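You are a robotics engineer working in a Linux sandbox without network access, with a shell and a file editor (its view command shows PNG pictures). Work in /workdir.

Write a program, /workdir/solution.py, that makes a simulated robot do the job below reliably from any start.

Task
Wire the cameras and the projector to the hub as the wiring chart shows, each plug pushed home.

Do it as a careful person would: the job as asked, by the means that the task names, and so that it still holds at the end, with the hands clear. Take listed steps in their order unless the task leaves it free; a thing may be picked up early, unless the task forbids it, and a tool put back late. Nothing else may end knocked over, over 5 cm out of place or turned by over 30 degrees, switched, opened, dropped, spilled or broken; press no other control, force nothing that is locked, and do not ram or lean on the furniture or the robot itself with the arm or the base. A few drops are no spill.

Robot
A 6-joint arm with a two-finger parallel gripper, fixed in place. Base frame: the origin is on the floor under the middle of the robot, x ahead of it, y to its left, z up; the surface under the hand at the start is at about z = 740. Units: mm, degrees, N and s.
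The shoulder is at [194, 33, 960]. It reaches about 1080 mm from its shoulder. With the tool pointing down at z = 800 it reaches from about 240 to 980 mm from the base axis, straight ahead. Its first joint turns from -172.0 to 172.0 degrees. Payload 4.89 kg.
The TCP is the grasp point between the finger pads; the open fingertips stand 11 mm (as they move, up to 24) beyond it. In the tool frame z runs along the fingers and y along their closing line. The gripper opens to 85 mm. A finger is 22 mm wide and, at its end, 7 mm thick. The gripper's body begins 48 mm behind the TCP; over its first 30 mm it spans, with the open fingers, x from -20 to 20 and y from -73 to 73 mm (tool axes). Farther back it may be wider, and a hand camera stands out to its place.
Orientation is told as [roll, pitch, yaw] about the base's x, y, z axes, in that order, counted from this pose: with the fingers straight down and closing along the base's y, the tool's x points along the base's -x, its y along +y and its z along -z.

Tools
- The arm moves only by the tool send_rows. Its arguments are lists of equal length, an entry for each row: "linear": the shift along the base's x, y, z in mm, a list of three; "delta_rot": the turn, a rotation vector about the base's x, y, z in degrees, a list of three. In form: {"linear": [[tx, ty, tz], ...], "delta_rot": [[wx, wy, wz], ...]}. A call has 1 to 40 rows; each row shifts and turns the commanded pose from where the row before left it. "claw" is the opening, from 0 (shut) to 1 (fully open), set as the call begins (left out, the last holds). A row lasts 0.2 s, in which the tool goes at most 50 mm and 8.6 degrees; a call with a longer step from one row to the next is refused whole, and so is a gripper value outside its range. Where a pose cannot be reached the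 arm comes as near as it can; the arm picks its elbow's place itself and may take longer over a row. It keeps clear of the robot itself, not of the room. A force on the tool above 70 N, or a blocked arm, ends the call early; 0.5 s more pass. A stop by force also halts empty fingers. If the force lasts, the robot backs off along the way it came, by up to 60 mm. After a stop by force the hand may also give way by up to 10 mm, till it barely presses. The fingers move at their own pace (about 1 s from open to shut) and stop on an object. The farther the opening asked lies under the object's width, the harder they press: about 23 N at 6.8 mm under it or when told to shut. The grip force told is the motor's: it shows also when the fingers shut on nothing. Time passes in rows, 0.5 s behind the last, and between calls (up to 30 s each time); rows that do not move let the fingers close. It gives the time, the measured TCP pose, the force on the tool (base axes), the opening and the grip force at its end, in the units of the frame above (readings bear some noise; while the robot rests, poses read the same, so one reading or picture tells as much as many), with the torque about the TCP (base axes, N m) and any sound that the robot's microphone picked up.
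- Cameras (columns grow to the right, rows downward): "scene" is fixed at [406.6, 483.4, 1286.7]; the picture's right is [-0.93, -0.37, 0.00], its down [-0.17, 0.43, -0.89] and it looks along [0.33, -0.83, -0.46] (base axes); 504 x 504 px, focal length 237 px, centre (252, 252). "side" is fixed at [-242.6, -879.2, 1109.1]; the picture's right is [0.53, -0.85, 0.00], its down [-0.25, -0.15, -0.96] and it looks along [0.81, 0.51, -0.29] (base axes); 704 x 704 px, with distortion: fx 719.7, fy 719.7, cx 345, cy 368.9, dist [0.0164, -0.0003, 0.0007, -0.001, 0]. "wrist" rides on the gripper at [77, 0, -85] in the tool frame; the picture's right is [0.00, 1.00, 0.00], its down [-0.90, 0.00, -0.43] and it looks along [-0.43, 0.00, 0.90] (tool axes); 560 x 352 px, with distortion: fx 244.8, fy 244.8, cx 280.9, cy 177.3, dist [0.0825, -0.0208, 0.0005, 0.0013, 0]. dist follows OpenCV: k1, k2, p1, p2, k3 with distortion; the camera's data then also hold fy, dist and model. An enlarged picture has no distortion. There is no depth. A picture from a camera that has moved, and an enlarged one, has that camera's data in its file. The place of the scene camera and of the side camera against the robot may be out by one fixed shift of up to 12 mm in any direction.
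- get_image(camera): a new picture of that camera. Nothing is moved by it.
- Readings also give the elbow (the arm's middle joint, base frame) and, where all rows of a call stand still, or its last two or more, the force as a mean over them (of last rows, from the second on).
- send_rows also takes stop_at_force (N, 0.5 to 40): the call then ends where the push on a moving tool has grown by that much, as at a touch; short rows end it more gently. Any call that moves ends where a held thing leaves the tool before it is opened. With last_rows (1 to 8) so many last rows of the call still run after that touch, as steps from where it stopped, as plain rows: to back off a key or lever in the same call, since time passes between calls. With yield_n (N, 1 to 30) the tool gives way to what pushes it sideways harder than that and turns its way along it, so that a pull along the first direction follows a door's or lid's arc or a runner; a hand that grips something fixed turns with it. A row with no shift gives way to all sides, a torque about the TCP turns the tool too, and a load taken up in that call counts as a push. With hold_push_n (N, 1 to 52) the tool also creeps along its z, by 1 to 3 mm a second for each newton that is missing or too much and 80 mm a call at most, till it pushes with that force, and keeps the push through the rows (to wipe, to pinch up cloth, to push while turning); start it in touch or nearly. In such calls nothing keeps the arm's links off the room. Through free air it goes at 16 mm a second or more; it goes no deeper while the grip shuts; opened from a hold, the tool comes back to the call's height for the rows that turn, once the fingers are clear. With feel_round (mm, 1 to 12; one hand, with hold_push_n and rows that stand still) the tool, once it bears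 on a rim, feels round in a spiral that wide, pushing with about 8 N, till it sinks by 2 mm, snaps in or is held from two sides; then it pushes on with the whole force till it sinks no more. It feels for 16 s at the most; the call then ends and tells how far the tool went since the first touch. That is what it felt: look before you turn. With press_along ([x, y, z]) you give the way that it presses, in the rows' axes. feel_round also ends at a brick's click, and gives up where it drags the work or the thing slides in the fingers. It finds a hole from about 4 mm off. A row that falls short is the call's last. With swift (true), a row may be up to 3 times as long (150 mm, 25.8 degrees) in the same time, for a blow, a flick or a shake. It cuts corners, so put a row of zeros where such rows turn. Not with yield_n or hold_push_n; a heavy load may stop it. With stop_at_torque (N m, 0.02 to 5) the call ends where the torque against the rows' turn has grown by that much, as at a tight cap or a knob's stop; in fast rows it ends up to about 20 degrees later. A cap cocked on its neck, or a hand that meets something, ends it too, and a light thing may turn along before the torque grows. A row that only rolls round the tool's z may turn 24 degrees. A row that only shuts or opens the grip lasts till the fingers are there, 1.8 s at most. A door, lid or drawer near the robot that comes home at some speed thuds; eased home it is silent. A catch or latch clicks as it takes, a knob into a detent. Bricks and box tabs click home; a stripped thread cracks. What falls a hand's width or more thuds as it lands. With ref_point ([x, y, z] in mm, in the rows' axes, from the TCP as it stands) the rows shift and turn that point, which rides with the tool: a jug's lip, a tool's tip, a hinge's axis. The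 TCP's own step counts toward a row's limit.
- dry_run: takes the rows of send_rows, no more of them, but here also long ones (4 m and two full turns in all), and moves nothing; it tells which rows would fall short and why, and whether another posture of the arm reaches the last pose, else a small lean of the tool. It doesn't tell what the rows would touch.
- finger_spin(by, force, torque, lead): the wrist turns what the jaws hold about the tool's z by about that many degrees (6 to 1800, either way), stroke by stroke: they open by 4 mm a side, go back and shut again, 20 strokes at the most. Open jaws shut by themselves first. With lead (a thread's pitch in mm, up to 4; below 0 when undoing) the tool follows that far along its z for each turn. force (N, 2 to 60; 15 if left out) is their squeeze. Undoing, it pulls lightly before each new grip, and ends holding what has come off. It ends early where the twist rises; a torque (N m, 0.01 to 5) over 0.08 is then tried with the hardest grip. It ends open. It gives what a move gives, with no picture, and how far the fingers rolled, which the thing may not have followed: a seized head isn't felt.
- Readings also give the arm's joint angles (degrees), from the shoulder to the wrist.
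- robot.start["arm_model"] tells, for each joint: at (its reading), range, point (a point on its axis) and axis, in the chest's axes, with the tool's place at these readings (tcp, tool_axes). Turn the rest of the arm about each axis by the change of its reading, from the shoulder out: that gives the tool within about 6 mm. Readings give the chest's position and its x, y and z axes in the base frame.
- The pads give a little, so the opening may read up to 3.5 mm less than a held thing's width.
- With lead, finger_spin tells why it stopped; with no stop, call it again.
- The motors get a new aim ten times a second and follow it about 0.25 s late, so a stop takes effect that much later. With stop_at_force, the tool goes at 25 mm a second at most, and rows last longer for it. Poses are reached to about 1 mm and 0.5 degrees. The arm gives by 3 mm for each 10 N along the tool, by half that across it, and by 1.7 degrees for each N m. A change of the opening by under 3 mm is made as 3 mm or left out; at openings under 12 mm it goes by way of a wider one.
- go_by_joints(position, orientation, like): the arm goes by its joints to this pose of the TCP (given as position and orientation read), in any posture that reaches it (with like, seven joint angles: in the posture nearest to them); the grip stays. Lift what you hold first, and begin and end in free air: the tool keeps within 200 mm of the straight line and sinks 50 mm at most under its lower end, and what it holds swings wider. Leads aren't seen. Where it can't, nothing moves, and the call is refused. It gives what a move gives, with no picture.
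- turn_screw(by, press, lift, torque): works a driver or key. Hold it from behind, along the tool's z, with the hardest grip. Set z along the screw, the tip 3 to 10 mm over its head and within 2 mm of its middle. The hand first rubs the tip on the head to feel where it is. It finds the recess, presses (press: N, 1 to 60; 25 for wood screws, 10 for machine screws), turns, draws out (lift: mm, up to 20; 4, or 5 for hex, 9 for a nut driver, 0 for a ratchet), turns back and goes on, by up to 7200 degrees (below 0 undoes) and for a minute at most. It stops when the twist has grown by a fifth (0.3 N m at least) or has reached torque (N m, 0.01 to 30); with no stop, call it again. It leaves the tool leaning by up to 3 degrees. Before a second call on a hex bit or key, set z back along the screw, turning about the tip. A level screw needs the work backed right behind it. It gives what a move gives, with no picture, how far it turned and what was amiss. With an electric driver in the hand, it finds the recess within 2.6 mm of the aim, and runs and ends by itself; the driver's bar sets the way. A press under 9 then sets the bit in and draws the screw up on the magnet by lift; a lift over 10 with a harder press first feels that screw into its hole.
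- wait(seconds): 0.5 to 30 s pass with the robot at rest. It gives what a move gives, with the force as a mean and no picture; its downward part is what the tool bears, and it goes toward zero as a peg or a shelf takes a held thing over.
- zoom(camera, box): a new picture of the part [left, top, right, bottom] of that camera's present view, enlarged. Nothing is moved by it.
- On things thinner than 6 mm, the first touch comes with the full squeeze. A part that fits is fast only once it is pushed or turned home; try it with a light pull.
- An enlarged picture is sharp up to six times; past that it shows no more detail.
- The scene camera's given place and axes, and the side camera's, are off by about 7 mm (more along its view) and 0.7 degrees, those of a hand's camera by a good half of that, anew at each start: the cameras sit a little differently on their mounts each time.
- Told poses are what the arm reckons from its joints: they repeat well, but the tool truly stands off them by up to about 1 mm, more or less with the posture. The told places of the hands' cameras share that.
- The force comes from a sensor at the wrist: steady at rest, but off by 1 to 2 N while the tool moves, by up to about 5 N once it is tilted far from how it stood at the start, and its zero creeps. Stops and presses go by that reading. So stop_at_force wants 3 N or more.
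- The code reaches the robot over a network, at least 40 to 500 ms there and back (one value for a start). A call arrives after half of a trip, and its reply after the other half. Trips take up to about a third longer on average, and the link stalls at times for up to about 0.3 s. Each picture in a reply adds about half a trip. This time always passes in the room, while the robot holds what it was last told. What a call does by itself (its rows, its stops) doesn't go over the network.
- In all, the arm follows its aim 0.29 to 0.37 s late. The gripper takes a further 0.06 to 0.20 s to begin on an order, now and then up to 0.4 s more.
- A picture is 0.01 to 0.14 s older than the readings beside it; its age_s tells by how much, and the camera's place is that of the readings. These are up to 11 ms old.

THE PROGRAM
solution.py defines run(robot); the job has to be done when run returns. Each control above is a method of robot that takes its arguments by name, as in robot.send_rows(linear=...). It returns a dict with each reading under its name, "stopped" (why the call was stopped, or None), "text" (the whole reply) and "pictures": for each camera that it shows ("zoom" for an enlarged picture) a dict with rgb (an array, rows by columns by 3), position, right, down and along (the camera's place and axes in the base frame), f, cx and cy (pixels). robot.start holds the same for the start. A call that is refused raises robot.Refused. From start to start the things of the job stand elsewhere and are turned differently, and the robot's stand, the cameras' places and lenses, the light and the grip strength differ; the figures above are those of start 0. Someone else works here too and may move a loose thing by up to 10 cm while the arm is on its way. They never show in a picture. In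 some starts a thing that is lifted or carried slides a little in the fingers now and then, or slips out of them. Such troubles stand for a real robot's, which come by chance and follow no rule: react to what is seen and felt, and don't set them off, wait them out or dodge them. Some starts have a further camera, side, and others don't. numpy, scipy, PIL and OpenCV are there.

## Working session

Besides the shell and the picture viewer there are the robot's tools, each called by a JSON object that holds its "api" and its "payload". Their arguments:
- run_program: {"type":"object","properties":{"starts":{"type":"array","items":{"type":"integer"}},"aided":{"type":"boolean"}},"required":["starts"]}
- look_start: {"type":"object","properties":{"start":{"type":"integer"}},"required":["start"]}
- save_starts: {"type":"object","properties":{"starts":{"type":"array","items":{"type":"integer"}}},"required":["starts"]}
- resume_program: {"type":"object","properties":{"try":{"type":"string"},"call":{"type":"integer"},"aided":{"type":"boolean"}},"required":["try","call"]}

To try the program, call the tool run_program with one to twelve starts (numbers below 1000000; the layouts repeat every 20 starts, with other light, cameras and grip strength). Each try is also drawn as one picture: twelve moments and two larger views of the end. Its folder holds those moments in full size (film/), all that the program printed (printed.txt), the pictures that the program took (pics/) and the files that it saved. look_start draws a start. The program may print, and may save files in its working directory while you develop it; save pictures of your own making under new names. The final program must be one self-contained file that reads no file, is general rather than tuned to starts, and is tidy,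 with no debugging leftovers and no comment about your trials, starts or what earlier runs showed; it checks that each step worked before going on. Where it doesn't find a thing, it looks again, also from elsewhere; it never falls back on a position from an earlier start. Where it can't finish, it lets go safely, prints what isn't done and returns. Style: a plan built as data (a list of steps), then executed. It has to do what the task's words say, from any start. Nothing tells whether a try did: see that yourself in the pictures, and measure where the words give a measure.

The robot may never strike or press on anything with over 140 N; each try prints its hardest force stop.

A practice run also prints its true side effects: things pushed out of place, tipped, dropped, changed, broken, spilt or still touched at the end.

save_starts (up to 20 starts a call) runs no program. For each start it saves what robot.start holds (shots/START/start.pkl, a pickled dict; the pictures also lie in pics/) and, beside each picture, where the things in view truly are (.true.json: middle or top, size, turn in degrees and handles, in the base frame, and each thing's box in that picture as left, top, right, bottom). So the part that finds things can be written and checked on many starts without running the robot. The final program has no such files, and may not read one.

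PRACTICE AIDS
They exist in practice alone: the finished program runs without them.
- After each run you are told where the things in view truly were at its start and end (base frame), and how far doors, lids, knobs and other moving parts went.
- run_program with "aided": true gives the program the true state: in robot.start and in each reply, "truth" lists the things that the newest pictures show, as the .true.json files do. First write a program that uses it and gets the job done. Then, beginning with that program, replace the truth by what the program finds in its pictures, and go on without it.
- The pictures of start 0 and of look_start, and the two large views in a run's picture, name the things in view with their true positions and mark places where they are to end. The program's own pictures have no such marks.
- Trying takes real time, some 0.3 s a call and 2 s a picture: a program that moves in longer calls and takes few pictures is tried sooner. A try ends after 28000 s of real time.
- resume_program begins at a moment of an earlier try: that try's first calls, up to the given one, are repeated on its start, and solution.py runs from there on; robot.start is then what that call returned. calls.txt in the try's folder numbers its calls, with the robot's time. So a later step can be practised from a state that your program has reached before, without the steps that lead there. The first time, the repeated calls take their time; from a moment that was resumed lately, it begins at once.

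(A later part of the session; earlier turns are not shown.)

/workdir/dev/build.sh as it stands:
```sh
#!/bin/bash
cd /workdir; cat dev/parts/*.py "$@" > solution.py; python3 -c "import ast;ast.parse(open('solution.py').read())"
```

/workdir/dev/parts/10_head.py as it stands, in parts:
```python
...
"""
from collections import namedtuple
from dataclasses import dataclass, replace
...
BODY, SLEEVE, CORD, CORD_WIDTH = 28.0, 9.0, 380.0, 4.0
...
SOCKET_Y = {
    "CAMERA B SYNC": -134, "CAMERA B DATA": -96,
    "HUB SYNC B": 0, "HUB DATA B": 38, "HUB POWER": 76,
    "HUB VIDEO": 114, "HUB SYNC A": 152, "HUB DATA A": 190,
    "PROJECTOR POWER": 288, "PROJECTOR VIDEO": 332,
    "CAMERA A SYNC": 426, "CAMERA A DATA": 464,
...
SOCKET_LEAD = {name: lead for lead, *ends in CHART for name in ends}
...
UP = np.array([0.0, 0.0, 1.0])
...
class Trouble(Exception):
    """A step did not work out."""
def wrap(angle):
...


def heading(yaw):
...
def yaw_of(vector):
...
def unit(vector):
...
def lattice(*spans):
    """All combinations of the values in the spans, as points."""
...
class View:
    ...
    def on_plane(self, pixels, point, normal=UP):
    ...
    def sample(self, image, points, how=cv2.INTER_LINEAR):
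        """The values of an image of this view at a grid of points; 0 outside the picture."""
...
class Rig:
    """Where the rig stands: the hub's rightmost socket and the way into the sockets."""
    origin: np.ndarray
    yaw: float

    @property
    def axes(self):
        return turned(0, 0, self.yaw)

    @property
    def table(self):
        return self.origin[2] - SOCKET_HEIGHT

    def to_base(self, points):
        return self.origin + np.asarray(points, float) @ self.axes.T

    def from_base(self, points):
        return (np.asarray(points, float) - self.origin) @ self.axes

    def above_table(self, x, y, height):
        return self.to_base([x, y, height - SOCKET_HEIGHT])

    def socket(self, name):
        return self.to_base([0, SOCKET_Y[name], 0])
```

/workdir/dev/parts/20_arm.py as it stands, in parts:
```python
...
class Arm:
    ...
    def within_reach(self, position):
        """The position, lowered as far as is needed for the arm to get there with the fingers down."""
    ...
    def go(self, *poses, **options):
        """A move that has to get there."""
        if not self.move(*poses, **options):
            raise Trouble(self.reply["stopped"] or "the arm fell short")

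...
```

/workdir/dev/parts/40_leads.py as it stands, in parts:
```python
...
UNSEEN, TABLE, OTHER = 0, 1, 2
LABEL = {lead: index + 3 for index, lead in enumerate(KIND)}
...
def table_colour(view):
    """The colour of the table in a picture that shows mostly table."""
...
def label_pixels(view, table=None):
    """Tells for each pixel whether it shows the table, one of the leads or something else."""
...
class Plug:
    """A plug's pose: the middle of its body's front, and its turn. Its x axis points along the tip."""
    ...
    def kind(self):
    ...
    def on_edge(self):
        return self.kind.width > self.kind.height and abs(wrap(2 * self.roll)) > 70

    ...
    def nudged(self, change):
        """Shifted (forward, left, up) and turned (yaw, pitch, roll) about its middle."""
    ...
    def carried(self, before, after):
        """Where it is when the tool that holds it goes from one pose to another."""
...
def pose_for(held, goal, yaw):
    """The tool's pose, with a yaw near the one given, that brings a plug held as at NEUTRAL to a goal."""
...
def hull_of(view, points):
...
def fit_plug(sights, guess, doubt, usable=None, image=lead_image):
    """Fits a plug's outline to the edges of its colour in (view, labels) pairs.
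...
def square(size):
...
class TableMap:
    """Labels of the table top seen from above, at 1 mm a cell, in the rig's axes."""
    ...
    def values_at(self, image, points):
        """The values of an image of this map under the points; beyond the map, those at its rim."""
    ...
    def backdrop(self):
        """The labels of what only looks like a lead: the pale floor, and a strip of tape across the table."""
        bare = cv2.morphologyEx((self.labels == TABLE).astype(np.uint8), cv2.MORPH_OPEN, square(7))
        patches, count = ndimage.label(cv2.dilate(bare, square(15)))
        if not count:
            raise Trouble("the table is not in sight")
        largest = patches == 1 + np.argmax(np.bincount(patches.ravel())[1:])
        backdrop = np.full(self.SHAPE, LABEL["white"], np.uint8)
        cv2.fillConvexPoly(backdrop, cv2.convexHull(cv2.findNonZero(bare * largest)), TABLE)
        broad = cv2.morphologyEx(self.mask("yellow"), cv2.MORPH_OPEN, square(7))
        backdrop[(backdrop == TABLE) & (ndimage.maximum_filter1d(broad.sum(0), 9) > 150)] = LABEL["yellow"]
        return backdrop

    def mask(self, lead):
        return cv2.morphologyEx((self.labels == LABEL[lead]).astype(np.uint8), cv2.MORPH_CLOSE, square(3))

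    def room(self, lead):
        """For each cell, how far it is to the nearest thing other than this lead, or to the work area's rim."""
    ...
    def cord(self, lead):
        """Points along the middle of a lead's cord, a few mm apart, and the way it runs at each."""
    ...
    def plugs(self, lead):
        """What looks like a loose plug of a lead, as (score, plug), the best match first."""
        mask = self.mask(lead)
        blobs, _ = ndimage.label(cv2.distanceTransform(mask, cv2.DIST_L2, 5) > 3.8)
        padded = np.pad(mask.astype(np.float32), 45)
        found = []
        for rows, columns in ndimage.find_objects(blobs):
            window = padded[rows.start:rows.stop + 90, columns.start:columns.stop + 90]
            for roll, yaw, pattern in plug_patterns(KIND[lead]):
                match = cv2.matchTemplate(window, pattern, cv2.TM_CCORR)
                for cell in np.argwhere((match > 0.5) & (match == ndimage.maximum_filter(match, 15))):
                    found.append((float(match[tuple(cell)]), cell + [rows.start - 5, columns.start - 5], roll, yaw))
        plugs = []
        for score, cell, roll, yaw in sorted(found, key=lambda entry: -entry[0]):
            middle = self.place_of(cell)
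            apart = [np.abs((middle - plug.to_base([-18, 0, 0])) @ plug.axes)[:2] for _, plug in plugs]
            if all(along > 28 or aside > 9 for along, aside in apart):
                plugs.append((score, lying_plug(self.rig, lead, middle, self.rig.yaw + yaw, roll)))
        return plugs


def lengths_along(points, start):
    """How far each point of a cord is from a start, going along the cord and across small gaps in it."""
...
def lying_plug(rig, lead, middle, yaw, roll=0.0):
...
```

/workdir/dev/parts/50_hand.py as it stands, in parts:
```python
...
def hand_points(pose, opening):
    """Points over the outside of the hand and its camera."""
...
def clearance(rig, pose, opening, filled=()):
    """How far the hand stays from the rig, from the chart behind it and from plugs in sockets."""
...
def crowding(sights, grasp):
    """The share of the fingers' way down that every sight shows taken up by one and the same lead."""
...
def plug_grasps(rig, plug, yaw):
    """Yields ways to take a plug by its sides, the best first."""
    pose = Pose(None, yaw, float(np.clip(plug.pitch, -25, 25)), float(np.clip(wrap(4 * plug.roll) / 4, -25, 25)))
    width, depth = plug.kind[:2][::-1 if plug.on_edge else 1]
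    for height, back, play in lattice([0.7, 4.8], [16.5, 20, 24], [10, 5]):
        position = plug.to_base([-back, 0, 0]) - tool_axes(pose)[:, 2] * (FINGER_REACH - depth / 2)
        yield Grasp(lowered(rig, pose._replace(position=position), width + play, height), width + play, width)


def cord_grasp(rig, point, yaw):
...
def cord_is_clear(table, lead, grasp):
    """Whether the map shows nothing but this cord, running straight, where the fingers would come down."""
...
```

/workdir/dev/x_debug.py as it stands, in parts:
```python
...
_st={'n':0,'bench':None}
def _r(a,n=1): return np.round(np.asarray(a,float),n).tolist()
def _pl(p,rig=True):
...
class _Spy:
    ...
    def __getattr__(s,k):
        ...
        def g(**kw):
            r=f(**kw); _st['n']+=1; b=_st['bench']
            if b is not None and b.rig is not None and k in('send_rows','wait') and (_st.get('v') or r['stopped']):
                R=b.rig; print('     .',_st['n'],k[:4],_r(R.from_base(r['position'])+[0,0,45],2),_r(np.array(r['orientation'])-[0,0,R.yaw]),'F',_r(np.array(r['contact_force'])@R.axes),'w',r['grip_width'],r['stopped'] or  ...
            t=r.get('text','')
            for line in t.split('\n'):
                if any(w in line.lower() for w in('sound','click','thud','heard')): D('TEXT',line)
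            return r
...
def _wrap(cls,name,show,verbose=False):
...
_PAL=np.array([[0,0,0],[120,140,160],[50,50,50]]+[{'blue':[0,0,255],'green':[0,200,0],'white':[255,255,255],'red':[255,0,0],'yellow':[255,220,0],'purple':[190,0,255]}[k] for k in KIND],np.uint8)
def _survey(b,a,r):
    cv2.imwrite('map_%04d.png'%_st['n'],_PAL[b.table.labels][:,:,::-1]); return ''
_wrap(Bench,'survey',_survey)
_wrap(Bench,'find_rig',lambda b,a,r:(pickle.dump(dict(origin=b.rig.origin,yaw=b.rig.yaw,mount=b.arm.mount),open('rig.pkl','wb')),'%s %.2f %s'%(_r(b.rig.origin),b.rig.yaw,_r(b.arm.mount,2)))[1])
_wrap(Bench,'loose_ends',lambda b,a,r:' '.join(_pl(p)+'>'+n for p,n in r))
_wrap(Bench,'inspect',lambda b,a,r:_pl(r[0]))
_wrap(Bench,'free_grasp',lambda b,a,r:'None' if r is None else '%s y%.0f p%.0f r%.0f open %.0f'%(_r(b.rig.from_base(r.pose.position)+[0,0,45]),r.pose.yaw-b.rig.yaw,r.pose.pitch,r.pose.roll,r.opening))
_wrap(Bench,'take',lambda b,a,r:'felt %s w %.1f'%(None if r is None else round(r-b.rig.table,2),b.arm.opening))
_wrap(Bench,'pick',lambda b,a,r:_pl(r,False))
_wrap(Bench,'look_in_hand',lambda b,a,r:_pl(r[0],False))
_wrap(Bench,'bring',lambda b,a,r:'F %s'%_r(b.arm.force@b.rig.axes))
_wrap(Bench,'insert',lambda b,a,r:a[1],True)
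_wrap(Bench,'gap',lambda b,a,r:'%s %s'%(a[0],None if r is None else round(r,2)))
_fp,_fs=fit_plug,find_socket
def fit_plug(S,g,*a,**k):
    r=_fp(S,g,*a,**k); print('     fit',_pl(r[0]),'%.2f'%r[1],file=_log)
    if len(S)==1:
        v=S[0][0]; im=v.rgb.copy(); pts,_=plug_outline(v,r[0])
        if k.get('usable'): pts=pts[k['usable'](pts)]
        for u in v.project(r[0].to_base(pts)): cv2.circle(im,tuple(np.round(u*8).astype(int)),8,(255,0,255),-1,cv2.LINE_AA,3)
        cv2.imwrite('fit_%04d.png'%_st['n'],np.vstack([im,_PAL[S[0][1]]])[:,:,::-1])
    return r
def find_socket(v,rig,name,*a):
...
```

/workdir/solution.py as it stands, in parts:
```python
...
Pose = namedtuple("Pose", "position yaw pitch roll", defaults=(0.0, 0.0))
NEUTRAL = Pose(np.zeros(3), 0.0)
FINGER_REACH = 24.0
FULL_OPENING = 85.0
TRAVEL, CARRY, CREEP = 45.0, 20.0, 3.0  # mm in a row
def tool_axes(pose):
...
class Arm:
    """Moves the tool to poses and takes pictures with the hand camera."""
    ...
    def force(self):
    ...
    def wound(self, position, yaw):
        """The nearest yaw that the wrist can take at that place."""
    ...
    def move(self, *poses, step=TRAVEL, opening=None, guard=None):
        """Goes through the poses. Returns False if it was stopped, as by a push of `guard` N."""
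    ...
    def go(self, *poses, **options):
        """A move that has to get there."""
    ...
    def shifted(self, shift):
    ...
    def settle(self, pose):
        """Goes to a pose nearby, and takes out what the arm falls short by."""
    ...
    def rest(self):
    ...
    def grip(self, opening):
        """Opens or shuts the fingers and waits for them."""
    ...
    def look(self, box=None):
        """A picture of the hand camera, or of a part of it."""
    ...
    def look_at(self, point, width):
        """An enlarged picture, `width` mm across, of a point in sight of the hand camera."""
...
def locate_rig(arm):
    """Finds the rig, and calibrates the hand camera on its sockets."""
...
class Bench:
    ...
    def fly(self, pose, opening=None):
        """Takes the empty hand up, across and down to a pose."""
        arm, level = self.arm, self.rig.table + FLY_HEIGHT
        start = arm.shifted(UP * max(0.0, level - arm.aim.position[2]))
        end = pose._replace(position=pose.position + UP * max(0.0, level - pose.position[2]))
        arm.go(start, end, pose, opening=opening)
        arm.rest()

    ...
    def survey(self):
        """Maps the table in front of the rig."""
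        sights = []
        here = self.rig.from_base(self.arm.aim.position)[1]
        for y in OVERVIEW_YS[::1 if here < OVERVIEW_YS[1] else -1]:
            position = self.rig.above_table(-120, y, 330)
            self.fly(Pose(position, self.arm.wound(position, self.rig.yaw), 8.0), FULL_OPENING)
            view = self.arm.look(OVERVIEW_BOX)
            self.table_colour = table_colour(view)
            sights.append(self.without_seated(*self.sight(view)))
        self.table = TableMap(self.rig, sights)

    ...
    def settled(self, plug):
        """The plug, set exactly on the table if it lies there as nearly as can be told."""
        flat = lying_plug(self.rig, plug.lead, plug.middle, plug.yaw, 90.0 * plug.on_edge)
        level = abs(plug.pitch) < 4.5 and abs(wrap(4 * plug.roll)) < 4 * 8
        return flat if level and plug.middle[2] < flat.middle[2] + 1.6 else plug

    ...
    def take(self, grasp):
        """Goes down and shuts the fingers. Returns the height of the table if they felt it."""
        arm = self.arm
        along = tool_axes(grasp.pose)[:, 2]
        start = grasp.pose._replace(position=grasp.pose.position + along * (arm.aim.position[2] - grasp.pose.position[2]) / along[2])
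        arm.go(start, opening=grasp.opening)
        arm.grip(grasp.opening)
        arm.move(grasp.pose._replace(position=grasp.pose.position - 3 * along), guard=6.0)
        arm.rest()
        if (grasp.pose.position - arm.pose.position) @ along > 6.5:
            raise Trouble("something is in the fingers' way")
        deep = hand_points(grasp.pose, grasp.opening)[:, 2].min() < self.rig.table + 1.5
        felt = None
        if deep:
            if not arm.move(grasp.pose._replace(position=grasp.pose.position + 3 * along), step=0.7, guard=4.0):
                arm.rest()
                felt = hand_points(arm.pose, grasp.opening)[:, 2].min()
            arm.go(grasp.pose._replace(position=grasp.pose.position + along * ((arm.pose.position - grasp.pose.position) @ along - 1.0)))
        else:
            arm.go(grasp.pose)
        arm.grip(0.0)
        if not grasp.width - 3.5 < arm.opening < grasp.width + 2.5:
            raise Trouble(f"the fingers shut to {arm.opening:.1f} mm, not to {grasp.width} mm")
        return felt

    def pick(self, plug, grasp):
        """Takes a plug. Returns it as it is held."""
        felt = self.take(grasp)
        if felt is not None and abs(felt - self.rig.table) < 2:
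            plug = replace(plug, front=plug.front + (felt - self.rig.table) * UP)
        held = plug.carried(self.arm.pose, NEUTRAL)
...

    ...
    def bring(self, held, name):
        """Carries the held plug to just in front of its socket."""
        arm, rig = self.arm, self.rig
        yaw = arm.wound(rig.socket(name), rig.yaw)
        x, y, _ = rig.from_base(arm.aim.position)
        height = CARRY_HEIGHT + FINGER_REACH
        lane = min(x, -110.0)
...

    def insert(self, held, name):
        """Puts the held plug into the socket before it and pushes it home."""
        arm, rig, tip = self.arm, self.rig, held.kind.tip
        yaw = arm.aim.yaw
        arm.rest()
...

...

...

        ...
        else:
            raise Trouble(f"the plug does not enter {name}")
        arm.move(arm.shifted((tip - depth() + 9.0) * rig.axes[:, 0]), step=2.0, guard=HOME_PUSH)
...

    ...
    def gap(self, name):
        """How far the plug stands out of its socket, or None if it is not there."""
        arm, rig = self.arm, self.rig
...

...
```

View /workdir/pics/m.png

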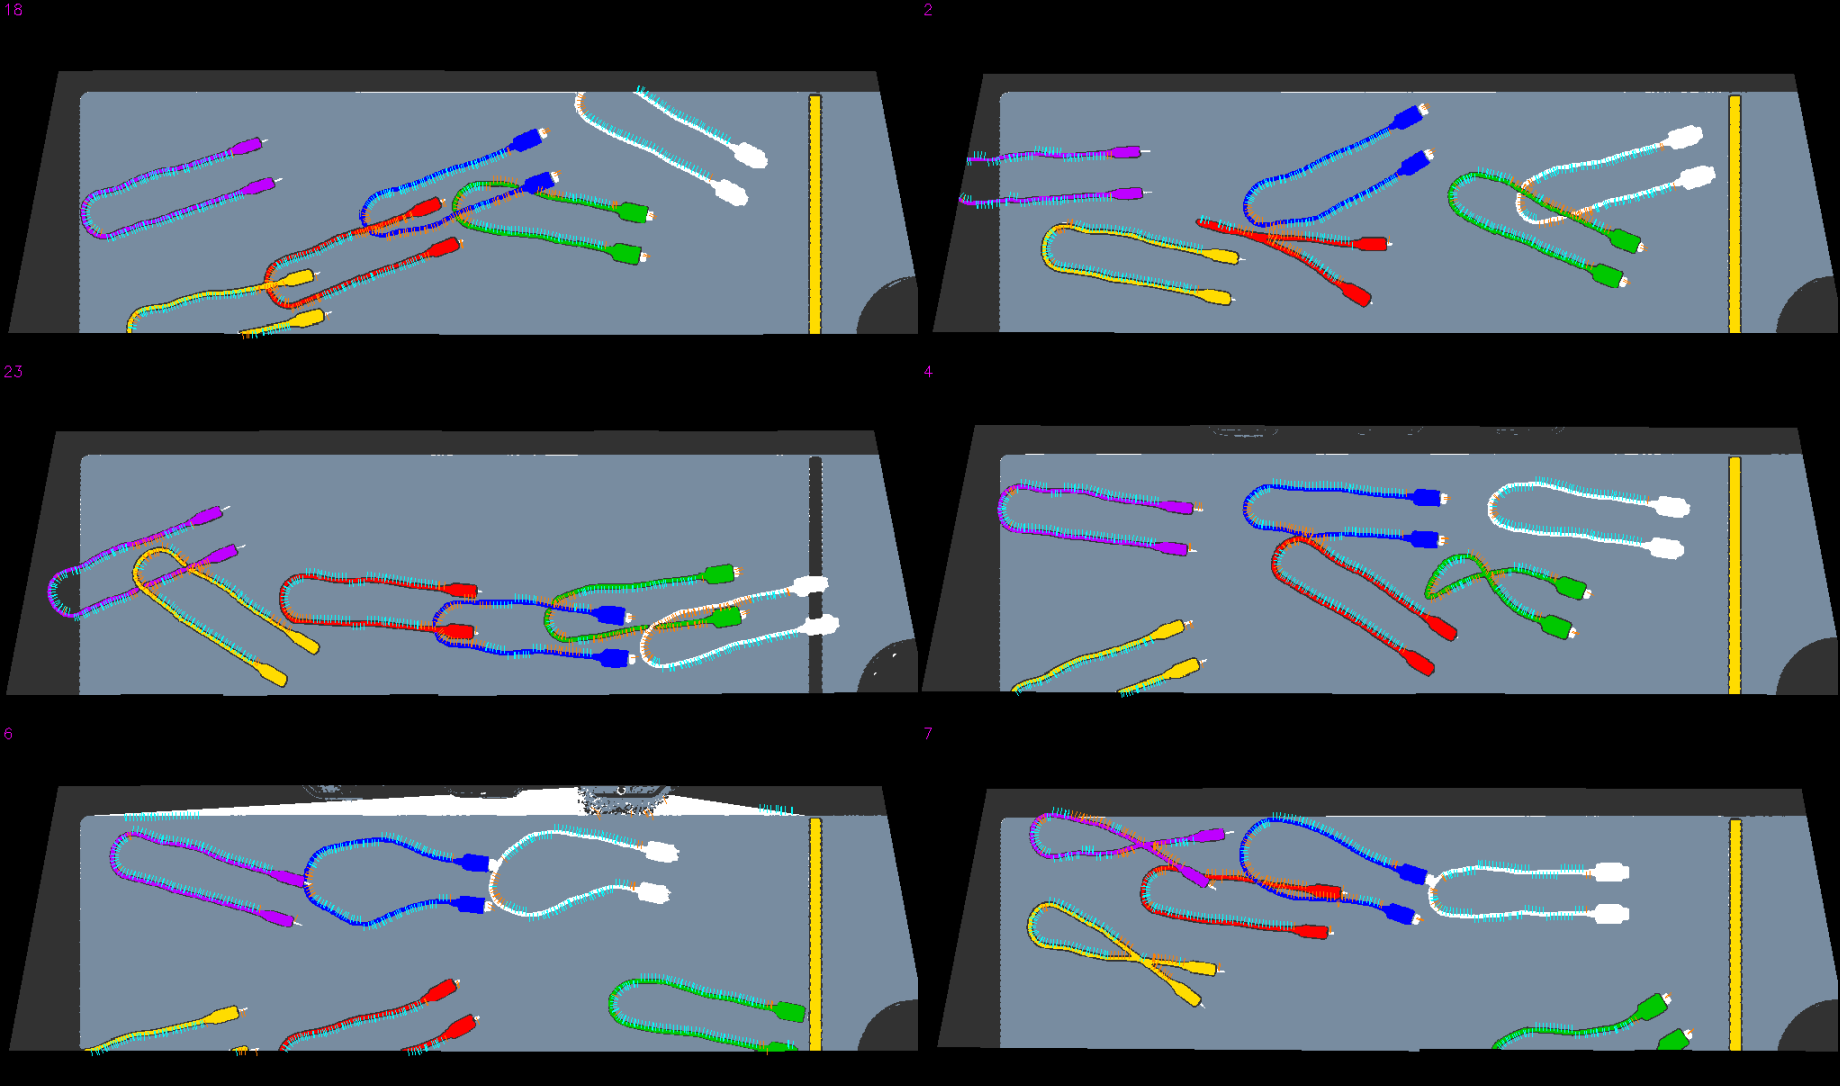

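```bash
cd /workdir && python3 - <<'EOF'
p='dev/parts/40_leads.py'
s=open(p).read()
old=s[s.index("        bare = cv2.morphologyEx((self.labels == TABLE)"):s.index("    def mask(self, lead):")]
s=s.replace(old,'''        bare = self.labels == TABLE
        front, right = (int(np.argmax(count > 0.5 * count.max())) + 3 for count in (bare.sum(1), bare.sum(0)))
        backdrop = np.full(self.SHAPE, LABEL["white"], np.uint8)
        backdrop[front:, right:] = UNSEEN
        broad = cv2.morphologyEx(self.mask("yellow"), cv2.MORPH_OPEN, square(7))
        backdrop[front:, ndimage.maximum_filter1d(broad.sum(0), 9) > 150] = LABEL["yellow"]
        return backdrop

''')
s=s.replace('''        """What looks like a loose plug of a lead, as (score, plug), the best match first."""''','''        """What looks like a loose plug of a lead, the best match first."""''')
s=s.replace("(match > 0.5) & (match ==","(match > 0.6) & (match ==")
s=s.replace("        for score, cell, roll, yaw in sorted(found","        for _, cell, roll, yaw in sorted(found")
s=s.replace("for _, plug in plugs]","for plug in plugs]")
s=s.replace("plugs.append((score, lying_plug(self.rig, lead, middle, self.rig.yaw + yaw, roll)))","plugs.append(lying_plug(self.rig, lead, middle, self.rig.yaw + yaw, roll))")
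open(p,'w').write(s)
EOF
cat > dev/parts/65_eyes.py <<'EOF'


# ---------------------------------------------------------------- looking at the work

OVERVIEW_BOX = [120, 5, 440, 206]
OVERVIEW_YS = (-50, 190, 430)
FLY_HEIGHT = 150.0


class Scout:
    """Takes the hand camera about the rig, and tells where the leads are."""

    def __init__(self, arm, rig):
        self.arm, self.rig = arm, rig
        self.filled = set()
        self.table = None
        self.table_colour = None
        self.backdrop = None

    def seated(self, name, out=0.0):
        """The plug of a socket, standing out of it by so much."""
        return Plug(SOCKET_LEAD[name], self.rig.to_base([-out, SOCKET_Y[name], 0]), self.rig.yaw)

    def fly(self, pose, opening):
        """Takes the empty hand up, across and down to a pose."""
        arm, level = self.arm, self.rig.table + FLY_HEIGHT
        start = arm.shifted(UP * max(0.0, level - arm.aim.position[2]))
        end = pose._replace(position=pose.position + UP * max(0.0, level - pose.position[2]))
        arm.go(start, end, pose, opening=opening)
        arm.rest()

    def sight(self, view):
        """The view with the labels of its pixels, in which only loose things count as leads."""
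        labels = label_pixels(view, self.table_colour)
        if self.backdrop is not None:
            pixels = np.argwhere(np.isin(labels, [LABEL["white"], LABEL["yellow"]]))
            if len(pixels):
                behind = self.table.values_at(self.backdrop, view.on_plane(pixels[:, ::-1], self.rig.table * UP))
                labels[tuple(pixels[labels[tuple(pixels.T)] == behind].T)] = OTHER
        for name in self.filled:
            corners = self.seated(name).to_base(lattice([-BODY - 3, 3], [-13, 13], [-7, 7]))
            cv2.fillConvexPoly(labels, hull_of(view, corners).astype(np.int32), OTHER)
        return view, labels

    def survey(self):
        """Maps the table in front of the rig."""
        arm, views = self.arm, []
        here = self.rig.from_base(arm.aim.position)[1]
        for y in OVERVIEW_YS[::1 if here < OVERVIEW_YS[1] else -1]:
            position = arm.within_reach(self.rig.above_table(-120, y, 330))
            self.fly(Pose(position, arm.wound(position, self.rig.yaw), 8.0), FULL_OPENING)
            views.append(arm.look(OVERVIEW_BOX))
        self.table_colour = np.median([table_colour(view) for view in views], axis=0)
        if self.backdrop is None:
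            self.table = TableMap(self.rig, [self.sight(view) for view in views])
            self.backdrop = self.table.backdrop()
        self.table = TableMap(self.rig, [self.sight(view) for view in views])

    def from_above(self, point, yaw):
        """A sight from straight over a point of the table."""
        position = np.r_[(point + 70 * heading(yaw))[:2], self.rig.table + 140]
        self.fly(Pose(position, yaw), 32.0)
        return self.sight(self.arm.look_at(point, 150.0))

    def inspect(self, rough):
        """Looks at a loose plug from above and from behind. Returns it, or None, and both sights."""
        arm, rig = self.arm, self.rig
        yaw = arm.wound(rough.middle, rough.yaw)
        sights = [self.from_above(rough.middle, yaw)]
        near = TableMap(rig, sights).plugs(rough.lead)
        if not near:
            return None, sights
        rough = min(near, key=lambda plug: np.linalg.norm(plug.middle - rough.middle))
        hover = Pose(rough.middle - 10 * heading(yaw) + 105 * UP, yaw)
        while clearance(rig, hover, 32.0) < 8 and hover.position[2] < arm.aim.position[2]:
            hover = hover._replace(position=hover.position + 5 * UP)
        arm.go(hover._replace(position=np.r_[hover.position[:2], arm.aim.position[2]]), hover)
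        arm.rest()
        sights.append(self.sight(arm.look_at(rough.middle, 120.0)))
        toward_camera = sights[0][0].origin - rough.middle
        plug, share = None, 0.55
        for rise, roll in lattice([0, 7, 15, 25, 36], [0, 90, 35, -35]):
            guess = replace(rough, front=rough.front + toward_camera * rise / toward_camera[2], roll=rough.roll + roll)
            plug, share = max((plug, share), fit_plug(sights, guess, [5, 5, 4, 10, 8, 12]), key=lambda fit: fit[1])
            if share > 0.9:
                break
        return plug and self.settled(plug), sights

    def settled(self, plug):
        """The plug, set exactly on the table if it lies there as nearly as can be told."""
        flat = lying_plug(self.rig, plug.lead, plug.middle, plug.yaw, 90.0 * plug.on_edge)
        level = abs(plug.pitch) < 3.5 and abs(plug.tilt) < 6
        return flat if level and plug.middle[2] < flat.middle[2] + 1.6 else plug

    def in_hand(self, held):
        """Looks at the held plug. Returns it as it now sits in the fingers, and the view."""
        pose = self.arm.pose
        plug = held.carried(NEUTRAL, pose)
        view = self.arm.look_at(plug.to_base([-5, 0, 0]), 96.0)
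        plug, share = fit_plug([(view, None)], plug, [2.0, 0.4, 0.5, 1.0, 3.0, 1.0], image=lit_image,
                               usable=lambda points: (points[:, 0] > -0.8) | (points[:, 0] < 2.5 - BODY))
        return plug.carried(pose, NEUTRAL), view

    def gap(self, name):
        """How far the plug stands out of its socket, or None if it is not there."""
        arm, rig = self.arm, self.rig
        position = rig.above_table(-20, SOCKET_Y[name], 125)
        self.fly(Pose(position, arm.wound(position, rig.yaw)), 60.0)
        view = arm.look_at(self.seated(name).middle, 80.0)
        plug, share = fit_plug([(view, None)], self.seated(name, 1.5), [4, 1, 0.1, 2, 1, 1], image=lit_image)
        middle = plug.to_base(lattice(np.linspace(-22, -6, 9), [-3, 0, 3], [plug.kind.height / 2]))[:, None]
        coloured = view.sample(label_pixels(view, self.table_colour), middle, cv2.INTER_NEAREST) == LABEL[plug.lead]
        return -rig.from_base(plug.front)[0] if share > 0.5 and coloured.mean() > 0.5 else None
EOF
cat > dev/parts/70_bench.py <<'EOF'


# ---------------------------------------------------------------- handling the leads

CARRY_HEIGHT = 100.0
CORD_PULL, HOME_PUSH = 5.0, 38.0
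SEATED_GAP = 1.2
# Offsets (left, up) at which a socket is tried.
PROBES = [(0, 0), (0, 1.3), (0, -1.3), (0.9, 0), (-0.9, 0), (0, 2.6), (0, -2.6)]


class Bench:
    """The work at the rig. Its public methods are the steps of the plan."""

    def __init__(self, robot):
        self.arm = Arm(robot)
        self.rig = None
        self.scout = None
        self.way_back = []
        self.tries = Counter()

    # ---- taking and letting go

    def has_room(self, grasp):
        return clearance(self.rig, grasp.pose, grasp.opening, self.scout.filled) > 2.5

    def plug_grasp(self, plug, sights):
        """The best way to take a loose plug that nothing stands in, or None."""
        grasps = plug_grasps(self.rig, plug, self.arm.wound(plug.middle, plug.yaw))
        return next((grasp for grasp in grasps if self.has_room(grasp) and crowding(sights, grasp) < 0.002), None)

    def take(self, grasp):
        """Goes down along the fingers and shuts them. Returns the table's height as they felt it."""
        arm, table = self.arm, self.rig.table
        along = tool_axes(grasp.pose)[:, 2]

        def short_by(distance):
            return grasp.pose._replace(position=grasp.pose.position - distance * along)

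        def left():
            arm.rest()
            return (grasp.pose.position - arm.pose.position) @ along

        arm.go(short_by((grasp.pose.position[2] - arm.aim.position[2]) / along[2]), opening=grasp.opening)
        arm.move(short_by(3.0), guard=6.0)
        if left() > 6.5:
            raise Trouble("something is in the fingers' way")
        if hand_points(grasp.pose, grasp.opening)[:, 2].min() > table + 1.5:
            arm.go(grasp.pose)
        elif not arm.move(short_by(-3.0), step=0.7, guard=4.0):
            arm.go(short_by(left() + (1.0 if grasp.width > CORD_WIDTH else 0.0)))
            felt = hand_points(arm.aim, grasp.opening)[:, 2].min() - 1.0
            table = felt if abs(felt - table) < 1.5 else table
        arm.grip(0.0)
        if not grasp.width - 3.0 < arm.opening < grasp.width + 2.0:
            raise Trouble(f"the fingers shut to {arm.opening:.1f} mm instead of {grasp.width:.0f} mm")
        self.way_back = [arm.aim._replace(position=arm.aim.position - along)]
        return table

    def pick(self, plug, grasp):
        """Takes a plug. Returns it as it is held."""
        plug = replace(plug, front=plug.front + (self.take(grasp) - self.rig.table) * UP)
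        held = plug.carried(self.arm.pose, NEUTRAL)
        return Plug(plug.lead, held.front * [1, 0, 1], 0.0, held.pitch)

    def carry(self, *poses):
        """Moves what is held through the poses, without pulling hard on its cord."""
        for pose in poses:
            pose = pose._replace(position=self.arm.within_reach(pose.position))
            self.way_back.append(self.arm.aim)
            if not self.arm.move(pose, step=CARRY, guard=CORD_PULL):
                raise Trouble(self.arm.reply["stopped"] or "the arm fell short")

    def let_go(self):
        """Opens the fingers a little and draws them out."""
        arm = self.arm
        self.way_back = []
        arm.grip(min(max(arm.opening + 7.0, 13.0), FULL_OPENING))
        arm.move(arm.shifted(-50 * tool_axes(arm.aim)[:, 2]), guard=8.0)

    def put_back(self):
        """After a trouble: takes what is still held back to where it came from, and lets go."""
        if self.arm.opening > 1.0:
            for pose in self.way_back[::-1]:
                self.arm.move(pose, step=CARRY, guard=CORD_PULL + 3)
        self.let_go()

    # ---- moving a lead about

    def tether(self, lead):
        """Where the cord leaves the lead's seated plug, or None if both ends are loose."""
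        names = [name for name in self.scout.filled if SOCKET_LEAD[name] == lead]
        return self.scout.seated(names[0]).to_base([-BODY - SLEEVE, 0, 0]) if names else None

    def free_spot(self, lead, anchor, near, far, favoured):
        """The place on the table with most room, between `near` and `far` from an anchor."""
        table = self.scout.table
        distance = np.linalg.norm((table.places - anchor)[..., :2], axis=-1)
        score = np.minimum(table.room(lead), 65.0) - 0.3 * np.abs(distance - np.clip(distance, near, far))
        score -= 0.06 * np.linalg.norm(table.places - favoured, axis=-1)
        return table.places[np.unravel_index(score.argmax(), score.shape)]

    def rising(self, height):
        """The pose straight over the hand's present place."""
        return Pose(np.r_[self.arm.aim.position[:2], self.rig.table + height], self.arm.aim.yaw)

    def relocate(self, lead, length, roll=0.0):
        """Lays the loose plug on a free spot. The lead is held `length` mm of cord away from that plug."""
        arm, rig, here = self.arm, self.rig, self.arm.aim.position
        tether = self.tether(lead)
        if tether is None:
            anchor, slack = self.scout.table.places[self.scout.table.mask(lead) > 0].mean(0), np.inf
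            spot = self.free_spot(lead, anchor, 60, 220, here)
        else:
            anchor, slack = tether, CORD - length - 25
            spot = self.free_spot(lead, anchor, 170, 290, here)
        yaw = arm.wound(spot, yaw_of(spot - anchor))
        ahead = (length + BODY / 2 if length else 0.0) * heading(yaw)

        def over(point, height):
            point = np.r_[point[:2], rig.table + FINGER_REACH + height]
            point = anchor + unit(point - anchor) * min(np.linalg.norm(point - anchor), max(slack, 60.0))
            x, y, z = rig.from_base(point)
            return rig.to_base([min(x, -75.0), y, z])

        high = min(length, 110.0) + 70.0
        end = Pose(np.r_[over(spot - ahead, 3.0)[:2], rig.table + FINGER_REACH + 3.0], yaw)
        if roll:
            end = end._replace(roll=max((roll, -roll), key=lambda r: min(clearance(rig, end._replace(roll=r), 25.0), 30)))
            end = end._replace(position=spot - tool_axes(end)[:, 2] * FINGER_REACH)
            end = end._replace(position=end.position + UP * (rig.table + 3 - hand_points(end, 20.0)[:, 2].min()))
        self.carry(self.rising(CARRY_HEIGHT), Pose(over(here, high), arm.aim.yaw), Pose(over(spot - ahead / 3, high), yaw),
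                   end._replace(position=end.position + 40 * UP))
        arm.move(end, guard=CORD_PULL)
        self.let_go()

    def cord_holds(self, lead, rough):
        """Places on the cord, best first, as (length to the loose plug, point, yaw toward it)."""
        points, yaws = self.scout.table.cord(lead)
        tether = self.tether(lead)
        if not len(points):
            return []
        if rough is not None:
            lengths = lengths_along(points, rough.to_base([-BODY - SLEEVE, 0, 0])) + SLEEVE
        else:
            lengths = lengths_along(points, points.mean(0) if tether is None else tether)
            lengths = lengths[lengths < CORD].max(initial=0.0) + 30 - lengths
        holds = []
        for length, point, yaw in zip(lengths, points, yaws):
            nearby = np.linalg.norm(points - point, axis=1) < 12
            backward = (lengths[nearby] - length) @ (points[nearby] - point) @ heading(yaw) > 0
            if 20 < length < CORD - 70:
                holds.append((length, point, yaw + 180 * backward))
        wanted = (35, 80, 130)[self.tries[lead] % 3]
        return sorted(holds, key=lambda hold: abs(hold[0] - wanted))

    def pull_out(self, lead, rough):
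        """Frees a plug that cannot be taken where it lies, by moving it by its cord."""
        arm, rig, scout, looked = self.arm, self.rig, self.scout, []
        for length, point, yaw in self.cord_holds(lead, rough):
            grasp = cord_grasp(rig, point, arm.wound(point, yaw))
            if len(looked) == 4 or any(np.linalg.norm(point - other) < 25 for other in looked) \
                    or not (cord_is_clear(scout.table, lead, grasp) and self.has_room(grasp)):
                continue
            looked.append(point)
            close = TableMap(rig, [scout.from_above(point, grasp.pose.yaw)])
            for place, way in sorted(zip(*close.cord(lead)), key=lambda entry: np.linalg.norm(entry[0] - point))[:8]:
                grasp = cord_grasp(rig, place, arm.wound(place, yaw + wrap(2 * (way - yaw)) / 2))
                if cord_is_clear(close, lead, grasp) and self.has_room(grasp):
                    self.take(grasp)
                    return self.relocate(lead, length)
        raise Trouble(f"the {lead} lead cannot be taken anywhere")

    # ---- plugging in

    def bring(self, held, name, other, trailing):
        """Carries the held plug to just in front of its socket.

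        `other` is the lead's other socket. `trailing` is its other plug if that is to stay where it lies.
        """
        arm, rig, lead = self.arm, self.rig, held.lead
        yaw = arm.wound(rig.socket(name), rig.yaw)
        front = Pose(rig.above_table(-100.0, SOCKET_Y[name], CARRY_HEIGHT), yaw)
        start, tether = self.rising(CARRY_HEIGHT), self.tether(lead)
        if tether is not None:
            way = [Pose(place, turn) for place, turn in zip(np.linspace(start.position, front.position, 5),
                                                            np.linspace(start.yaw, yaw, 5))]
            for pose in way[1:-1]:
                x, y, _ = rig.from_base(pose.position)
                out = np.linalg.norm((pose.position - tether)[:2])
                pose.position[:] = rig.above_table(min(x, -100), y, np.clip(np.sqrt(max(270 ** 2 - out ** 2, 0)), CARRY_HEIGHT, 200))
        elif trailing is not None:
            way = [start, front]
        else:
            side = np.sign(SOCKET_Y[other] - SOCKET_Y[name])
            spot = self.free_spot(lead, rig.socket(name), 270, 360, rig.above_table(-200, SOCKET_Y[name] + 260 * side, 0))
            onward = unit((front.position - spot) * [1, 1, 0])
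            course = yaw + wrap(yaw_of(onward) - yaw)
            top = np.r_[(spot + 45 * onward)[:2], rig.table + CORD + 75]
            way = [start, Pose(np.r_[(0.6 * start.position + 0.4 * top)[:2], top[2]], (start.yaw + course) / 2),
                   Pose(top, course), Pose(top - 50 * UP, course),
                   Pose(0.4 * top + 0.6 * front.position + 45 * UP, course), front]
        before = pose_for(held, self.scout.seated(name, held.kind.tip + 8), yaw)
        self.carry(*way, before._replace(position=before.position + rig.axes @ [-10, 0, 25]), before)

    def insert(self, held, name):
        """Puts the held plug into the socket before it and pushes it home."""
        arm, rig, tip, inward = self.arm, self.rig, held.kind.tip, self.rig.axes[:, 0]
        arm.rest()
        held, view = self.scout.in_hand(held)
        socket, seen = self.scout.seated(name), find_socket(view, rig, name, 2.5)
        if seen is not None:
            socket = replace(socket, front=seen)

        def depth():
            arm.rest()
            return rig.from_base(held.carried(NEUTRAL, arm.pose).front)[0] + tip

        for offset in PROBES:
            arm.settle(pose_for(held, socket.nudged(np.r_[-2.5 - tip, offset, 0, 0, 0]), arm.aim.yaw), 3.0 * inward)
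            arm.move(arm.shifted(7.0 * inward), step=1.5, guard=14.0)
            if depth() > 2.0:
                return self.push_home(tip - depth())
        raise Trouble(f"the plug does not enter {name}")

    def push_home(self, distance):
        """Pushes the held plug on by a distance and firmly against the housing, and eases off."""
        arm = self.arm
        self.way_back = []
        arm.move(arm.shifted((distance + 9.0) * self.rig.axes[:, 0]), step=2.0, guard=HOME_PUSH)
        arm.rest()
        arm.go(arm.aim._replace(position=arm.pose.position - 0.5 * self.rig.axes[:, 0]))

    def loose_ends(self, lead, sockets):
        """Pairs the loose plugs with the free sockets so that the cord needs no twist, the longer way first."""
        free = sorted(set(sockets) - self.scout.filled, key=SOCKET_Y.get)
        plugs = self.scout.table.plugs(lead)[:len(free)]
        if len(plugs) == 2:
            left = heading(plugs[0].yaw + 90) + heading(plugs[1].yaw + 90)
            plugs.sort(key=lambda plug: plug.middle @ left)
        return sorted(zip(plugs, free), key=lambda end: -np.linalg.norm(end[0].middle - self.rig.socket(end[1])))

    def plug_in(self, lead, sockets):
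        """Plugs in one loose end of a lead or, if none can be taken, moves it to where it can be."""
        scout = self.scout
        scout.survey()
        ends = self.loose_ends(lead, sockets)
        for index, (rough, name) in list(enumerate(ends))[::-1 if self.tries[lead] % 2 else 1]:
            plug, sights = scout.inspect(rough)
            grasp = plug and self.plug_grasp(plug, sights)
            if not grasp:
                continue
            held = self.pick(plug, grasp)
            if plug.on_edge:
                return self.relocate(lead, 0.0, 50.0 * (-1) ** self.tries[lead])
            trailing = ends[1][0] if index == 0 and len(ends) == 2 else None
            if trailing is not None and np.linalg.norm(trailing.middle - self.rig.socket(name)) > 330:
                trailing = None
            self.bring(held, name, next(other for other in sockets if other != name), trailing)
            self.insert(held, name)
            self.let_go()
            return self.check(name)
        self.pull_out(lead, ends[self.tries[lead] % len(ends)][0] if ends else None)

    # ---- the steps of the plan

    def find_rig(self):
        self.rig = locate_rig(self.arm)
        self.scout = Scout(self.arm, self.rig)

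    def connect(self, lead, sockets):
        """Plugs in both ends of a lead."""
        for _ in range(8):
            count = len(self.scout.filled)
            if set(sockets) <= self.scout.filled:
                return
            try:
                self.plug_in(lead, sockets)
            except Trouble as trouble:
                print(f"{lead} lead: {trouble}")
                self.put_back()
            self.tries[lead] = 0 if len(self.scout.filled) > count else self.tries[lead] + 1
        raise Trouble(f"the {lead} lead is not plugged in at both ends")

    def check(self, name):
        """Sees that a plug is home, and pushes it again if it stands out."""
        scout = self.scout
        scout.filled.discard(name)
        for _ in range(3):
            gap = scout.gap(name)
            if gap is None:
                raise Trouble(f"there is no plug in {name}")
            if gap < SEATED_GAP:
                return scout.filled.add(name)
            plug = scout.seated(name, gap)
            self.take(next(plug_grasps(self.rig, plug, self.arm.aim.yaw))._replace(opening=plug.kind.width + 7.0))
            self.push_home(gap)
            self.let_go()
        raise Trouble(f"the plug in {name} does not go home")
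EOF
python3 - <<'EOF'
p='/workdir/dev/parts/10_head.py'
s=open(p).read()
s=s.replace("from collections import namedtuple","from collections import Counter, namedtuple")
open(p,'w').write(s)
p='/workdir/dev/parts/40_leads.py'
s=open(p).read()
old=s[s.index("    @property\n    def breadth"):s.index("    def to_base(self, points):\n        return self.front")]
s=s.replace(old,'''    @property
    def tilt(self):
        """How far it is rolled from lying on one of its four sides."""
        return wrap(4 * self.roll) / 4

''')
s=s.replace("abs(wrap(2 * self.roll)) > 70","abs(wrap(2 * self.roll)) > 90")
open(p,'w').write(s)
p='/workdir/dev/parts/50_hand.py'
s=open(p).read()
s=s.replace("float(np.clip(wrap(4 * plug.roll) / 4, -25, 25))","float(np.clip(plug.tilt, -25, 25))")
open(p,'w').write(s)

p='/workdir/dev/x_debug.py'
s=open(p).read()
old=s[s.index("def _survey("):s.index("_fp,_fs=")]
s=s.replace(old,'''def _survey(b,a,r):
    cv2.imwrite('map_%04d.png'%_st['n'],_PAL[b.table.labels][:,:,::-1]); return ''
def _xy(p): return _r(_st['bench'].rig.from_base(p)+[0,0,45],0)
def _g(r):
    R=_st['bench'].rig
    return 'None' if r is None else '%s y%.0f p%.0f r%.0f open %.0f'%(_r(R.from_base(r.pose.position)+[0,0,45]),r.pose.yaw-R.yaw,r.pose.pitch,r.pose.roll,r.opening)
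_wrap(Scout,'survey',_survey)
_wrap(Bench,'find_rig',lambda b,a,r:(pickle.dump(dict(origin=b.rig.origin,yaw=b.rig.yaw,mount=b.arm.mount),open('rig.pkl','wb')),'%s %.2f %s'%(_r(b.rig.origin),b.rig.yaw,_r(b.arm.mount,2)))[1])
_wrap(Bench,'loose_ends',lambda b,a,r:' '.join(_pl(p)+'>'+n for p,n in r))
_wrap(Scout,'inspect',lambda b,a,r:_pl(r[0]))
_wrap(Bench,'plug_grasp',lambda b,a,r:_g(r))
_wrap(Bench,'take',lambda b,a,r:'%s felt %.2f w %.1f'%(_g(a[0]),r-b.rig.table,b.arm.opening))
_wrap(Bench,'pick',lambda b,a,r:_pl(r,False))
_wrap(Scout,'in_hand',lambda b,a,r:_pl(r[0],False))
_wrap(Bench,'free_spot',lambda b,a,r:'%s room %.0f'%(_xy(r),b.scout.table.values_at(b.scout.table.room(a[0]),r)))
_wrap(Bench,'relocate',lambda b,a,r:'RELOCATED %s'%(a,))
_wrap(Bench,'pull_out',lambda b,a,r:None)
_wrap(Bench,'bring',lambda b,a,r:'F %s'%_r(b.arm.force@b.rig.axes))
_wrap(Bench,'insert',lambda b,a,r:a[1],True)
_wrap(Bench,'put_back',lambda b,a,r:'')
_wrap(Scout,'gap',lambda b,a,r:'%s %s'%(a[0],None if r is None else round(r,2)))
''')
s=s.replace("cv2.imwrite('fit_%04d.png'%_st['n'],np.vstack([im,_PAL[S[0][1]]])[:,:,::-1])","cv2.imwrite('fit_%04d.png'%_st['n'],im[:,:,::-1])")
s=s.replace("r['stopped'] or ''","(r['stopped'] or '')[:110]")
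open(p,'w').write(s)
EOF
cat > dev/x_run1.py <<'EOF'
def run(robot):
    b=Bench(robot); b.find_rig()
    for lead in ('red','blue','white','yellow','purple','green'):
        sockets=[n for n in SOCKET_LEAD if SOCKET_LEAD[n]==lead]
        try: b.connect(lead,sockets)
        except Trouble as e: print(e)
    b.scout.survey()
    print(len(b.scout.filled))
EOF
dev/build.sh dev/x_debug.py dev/x_run1.py; python3 -m pyflakes solution.py 2>&1 | head
```

```text
python3.13: No module named pyflakes
```

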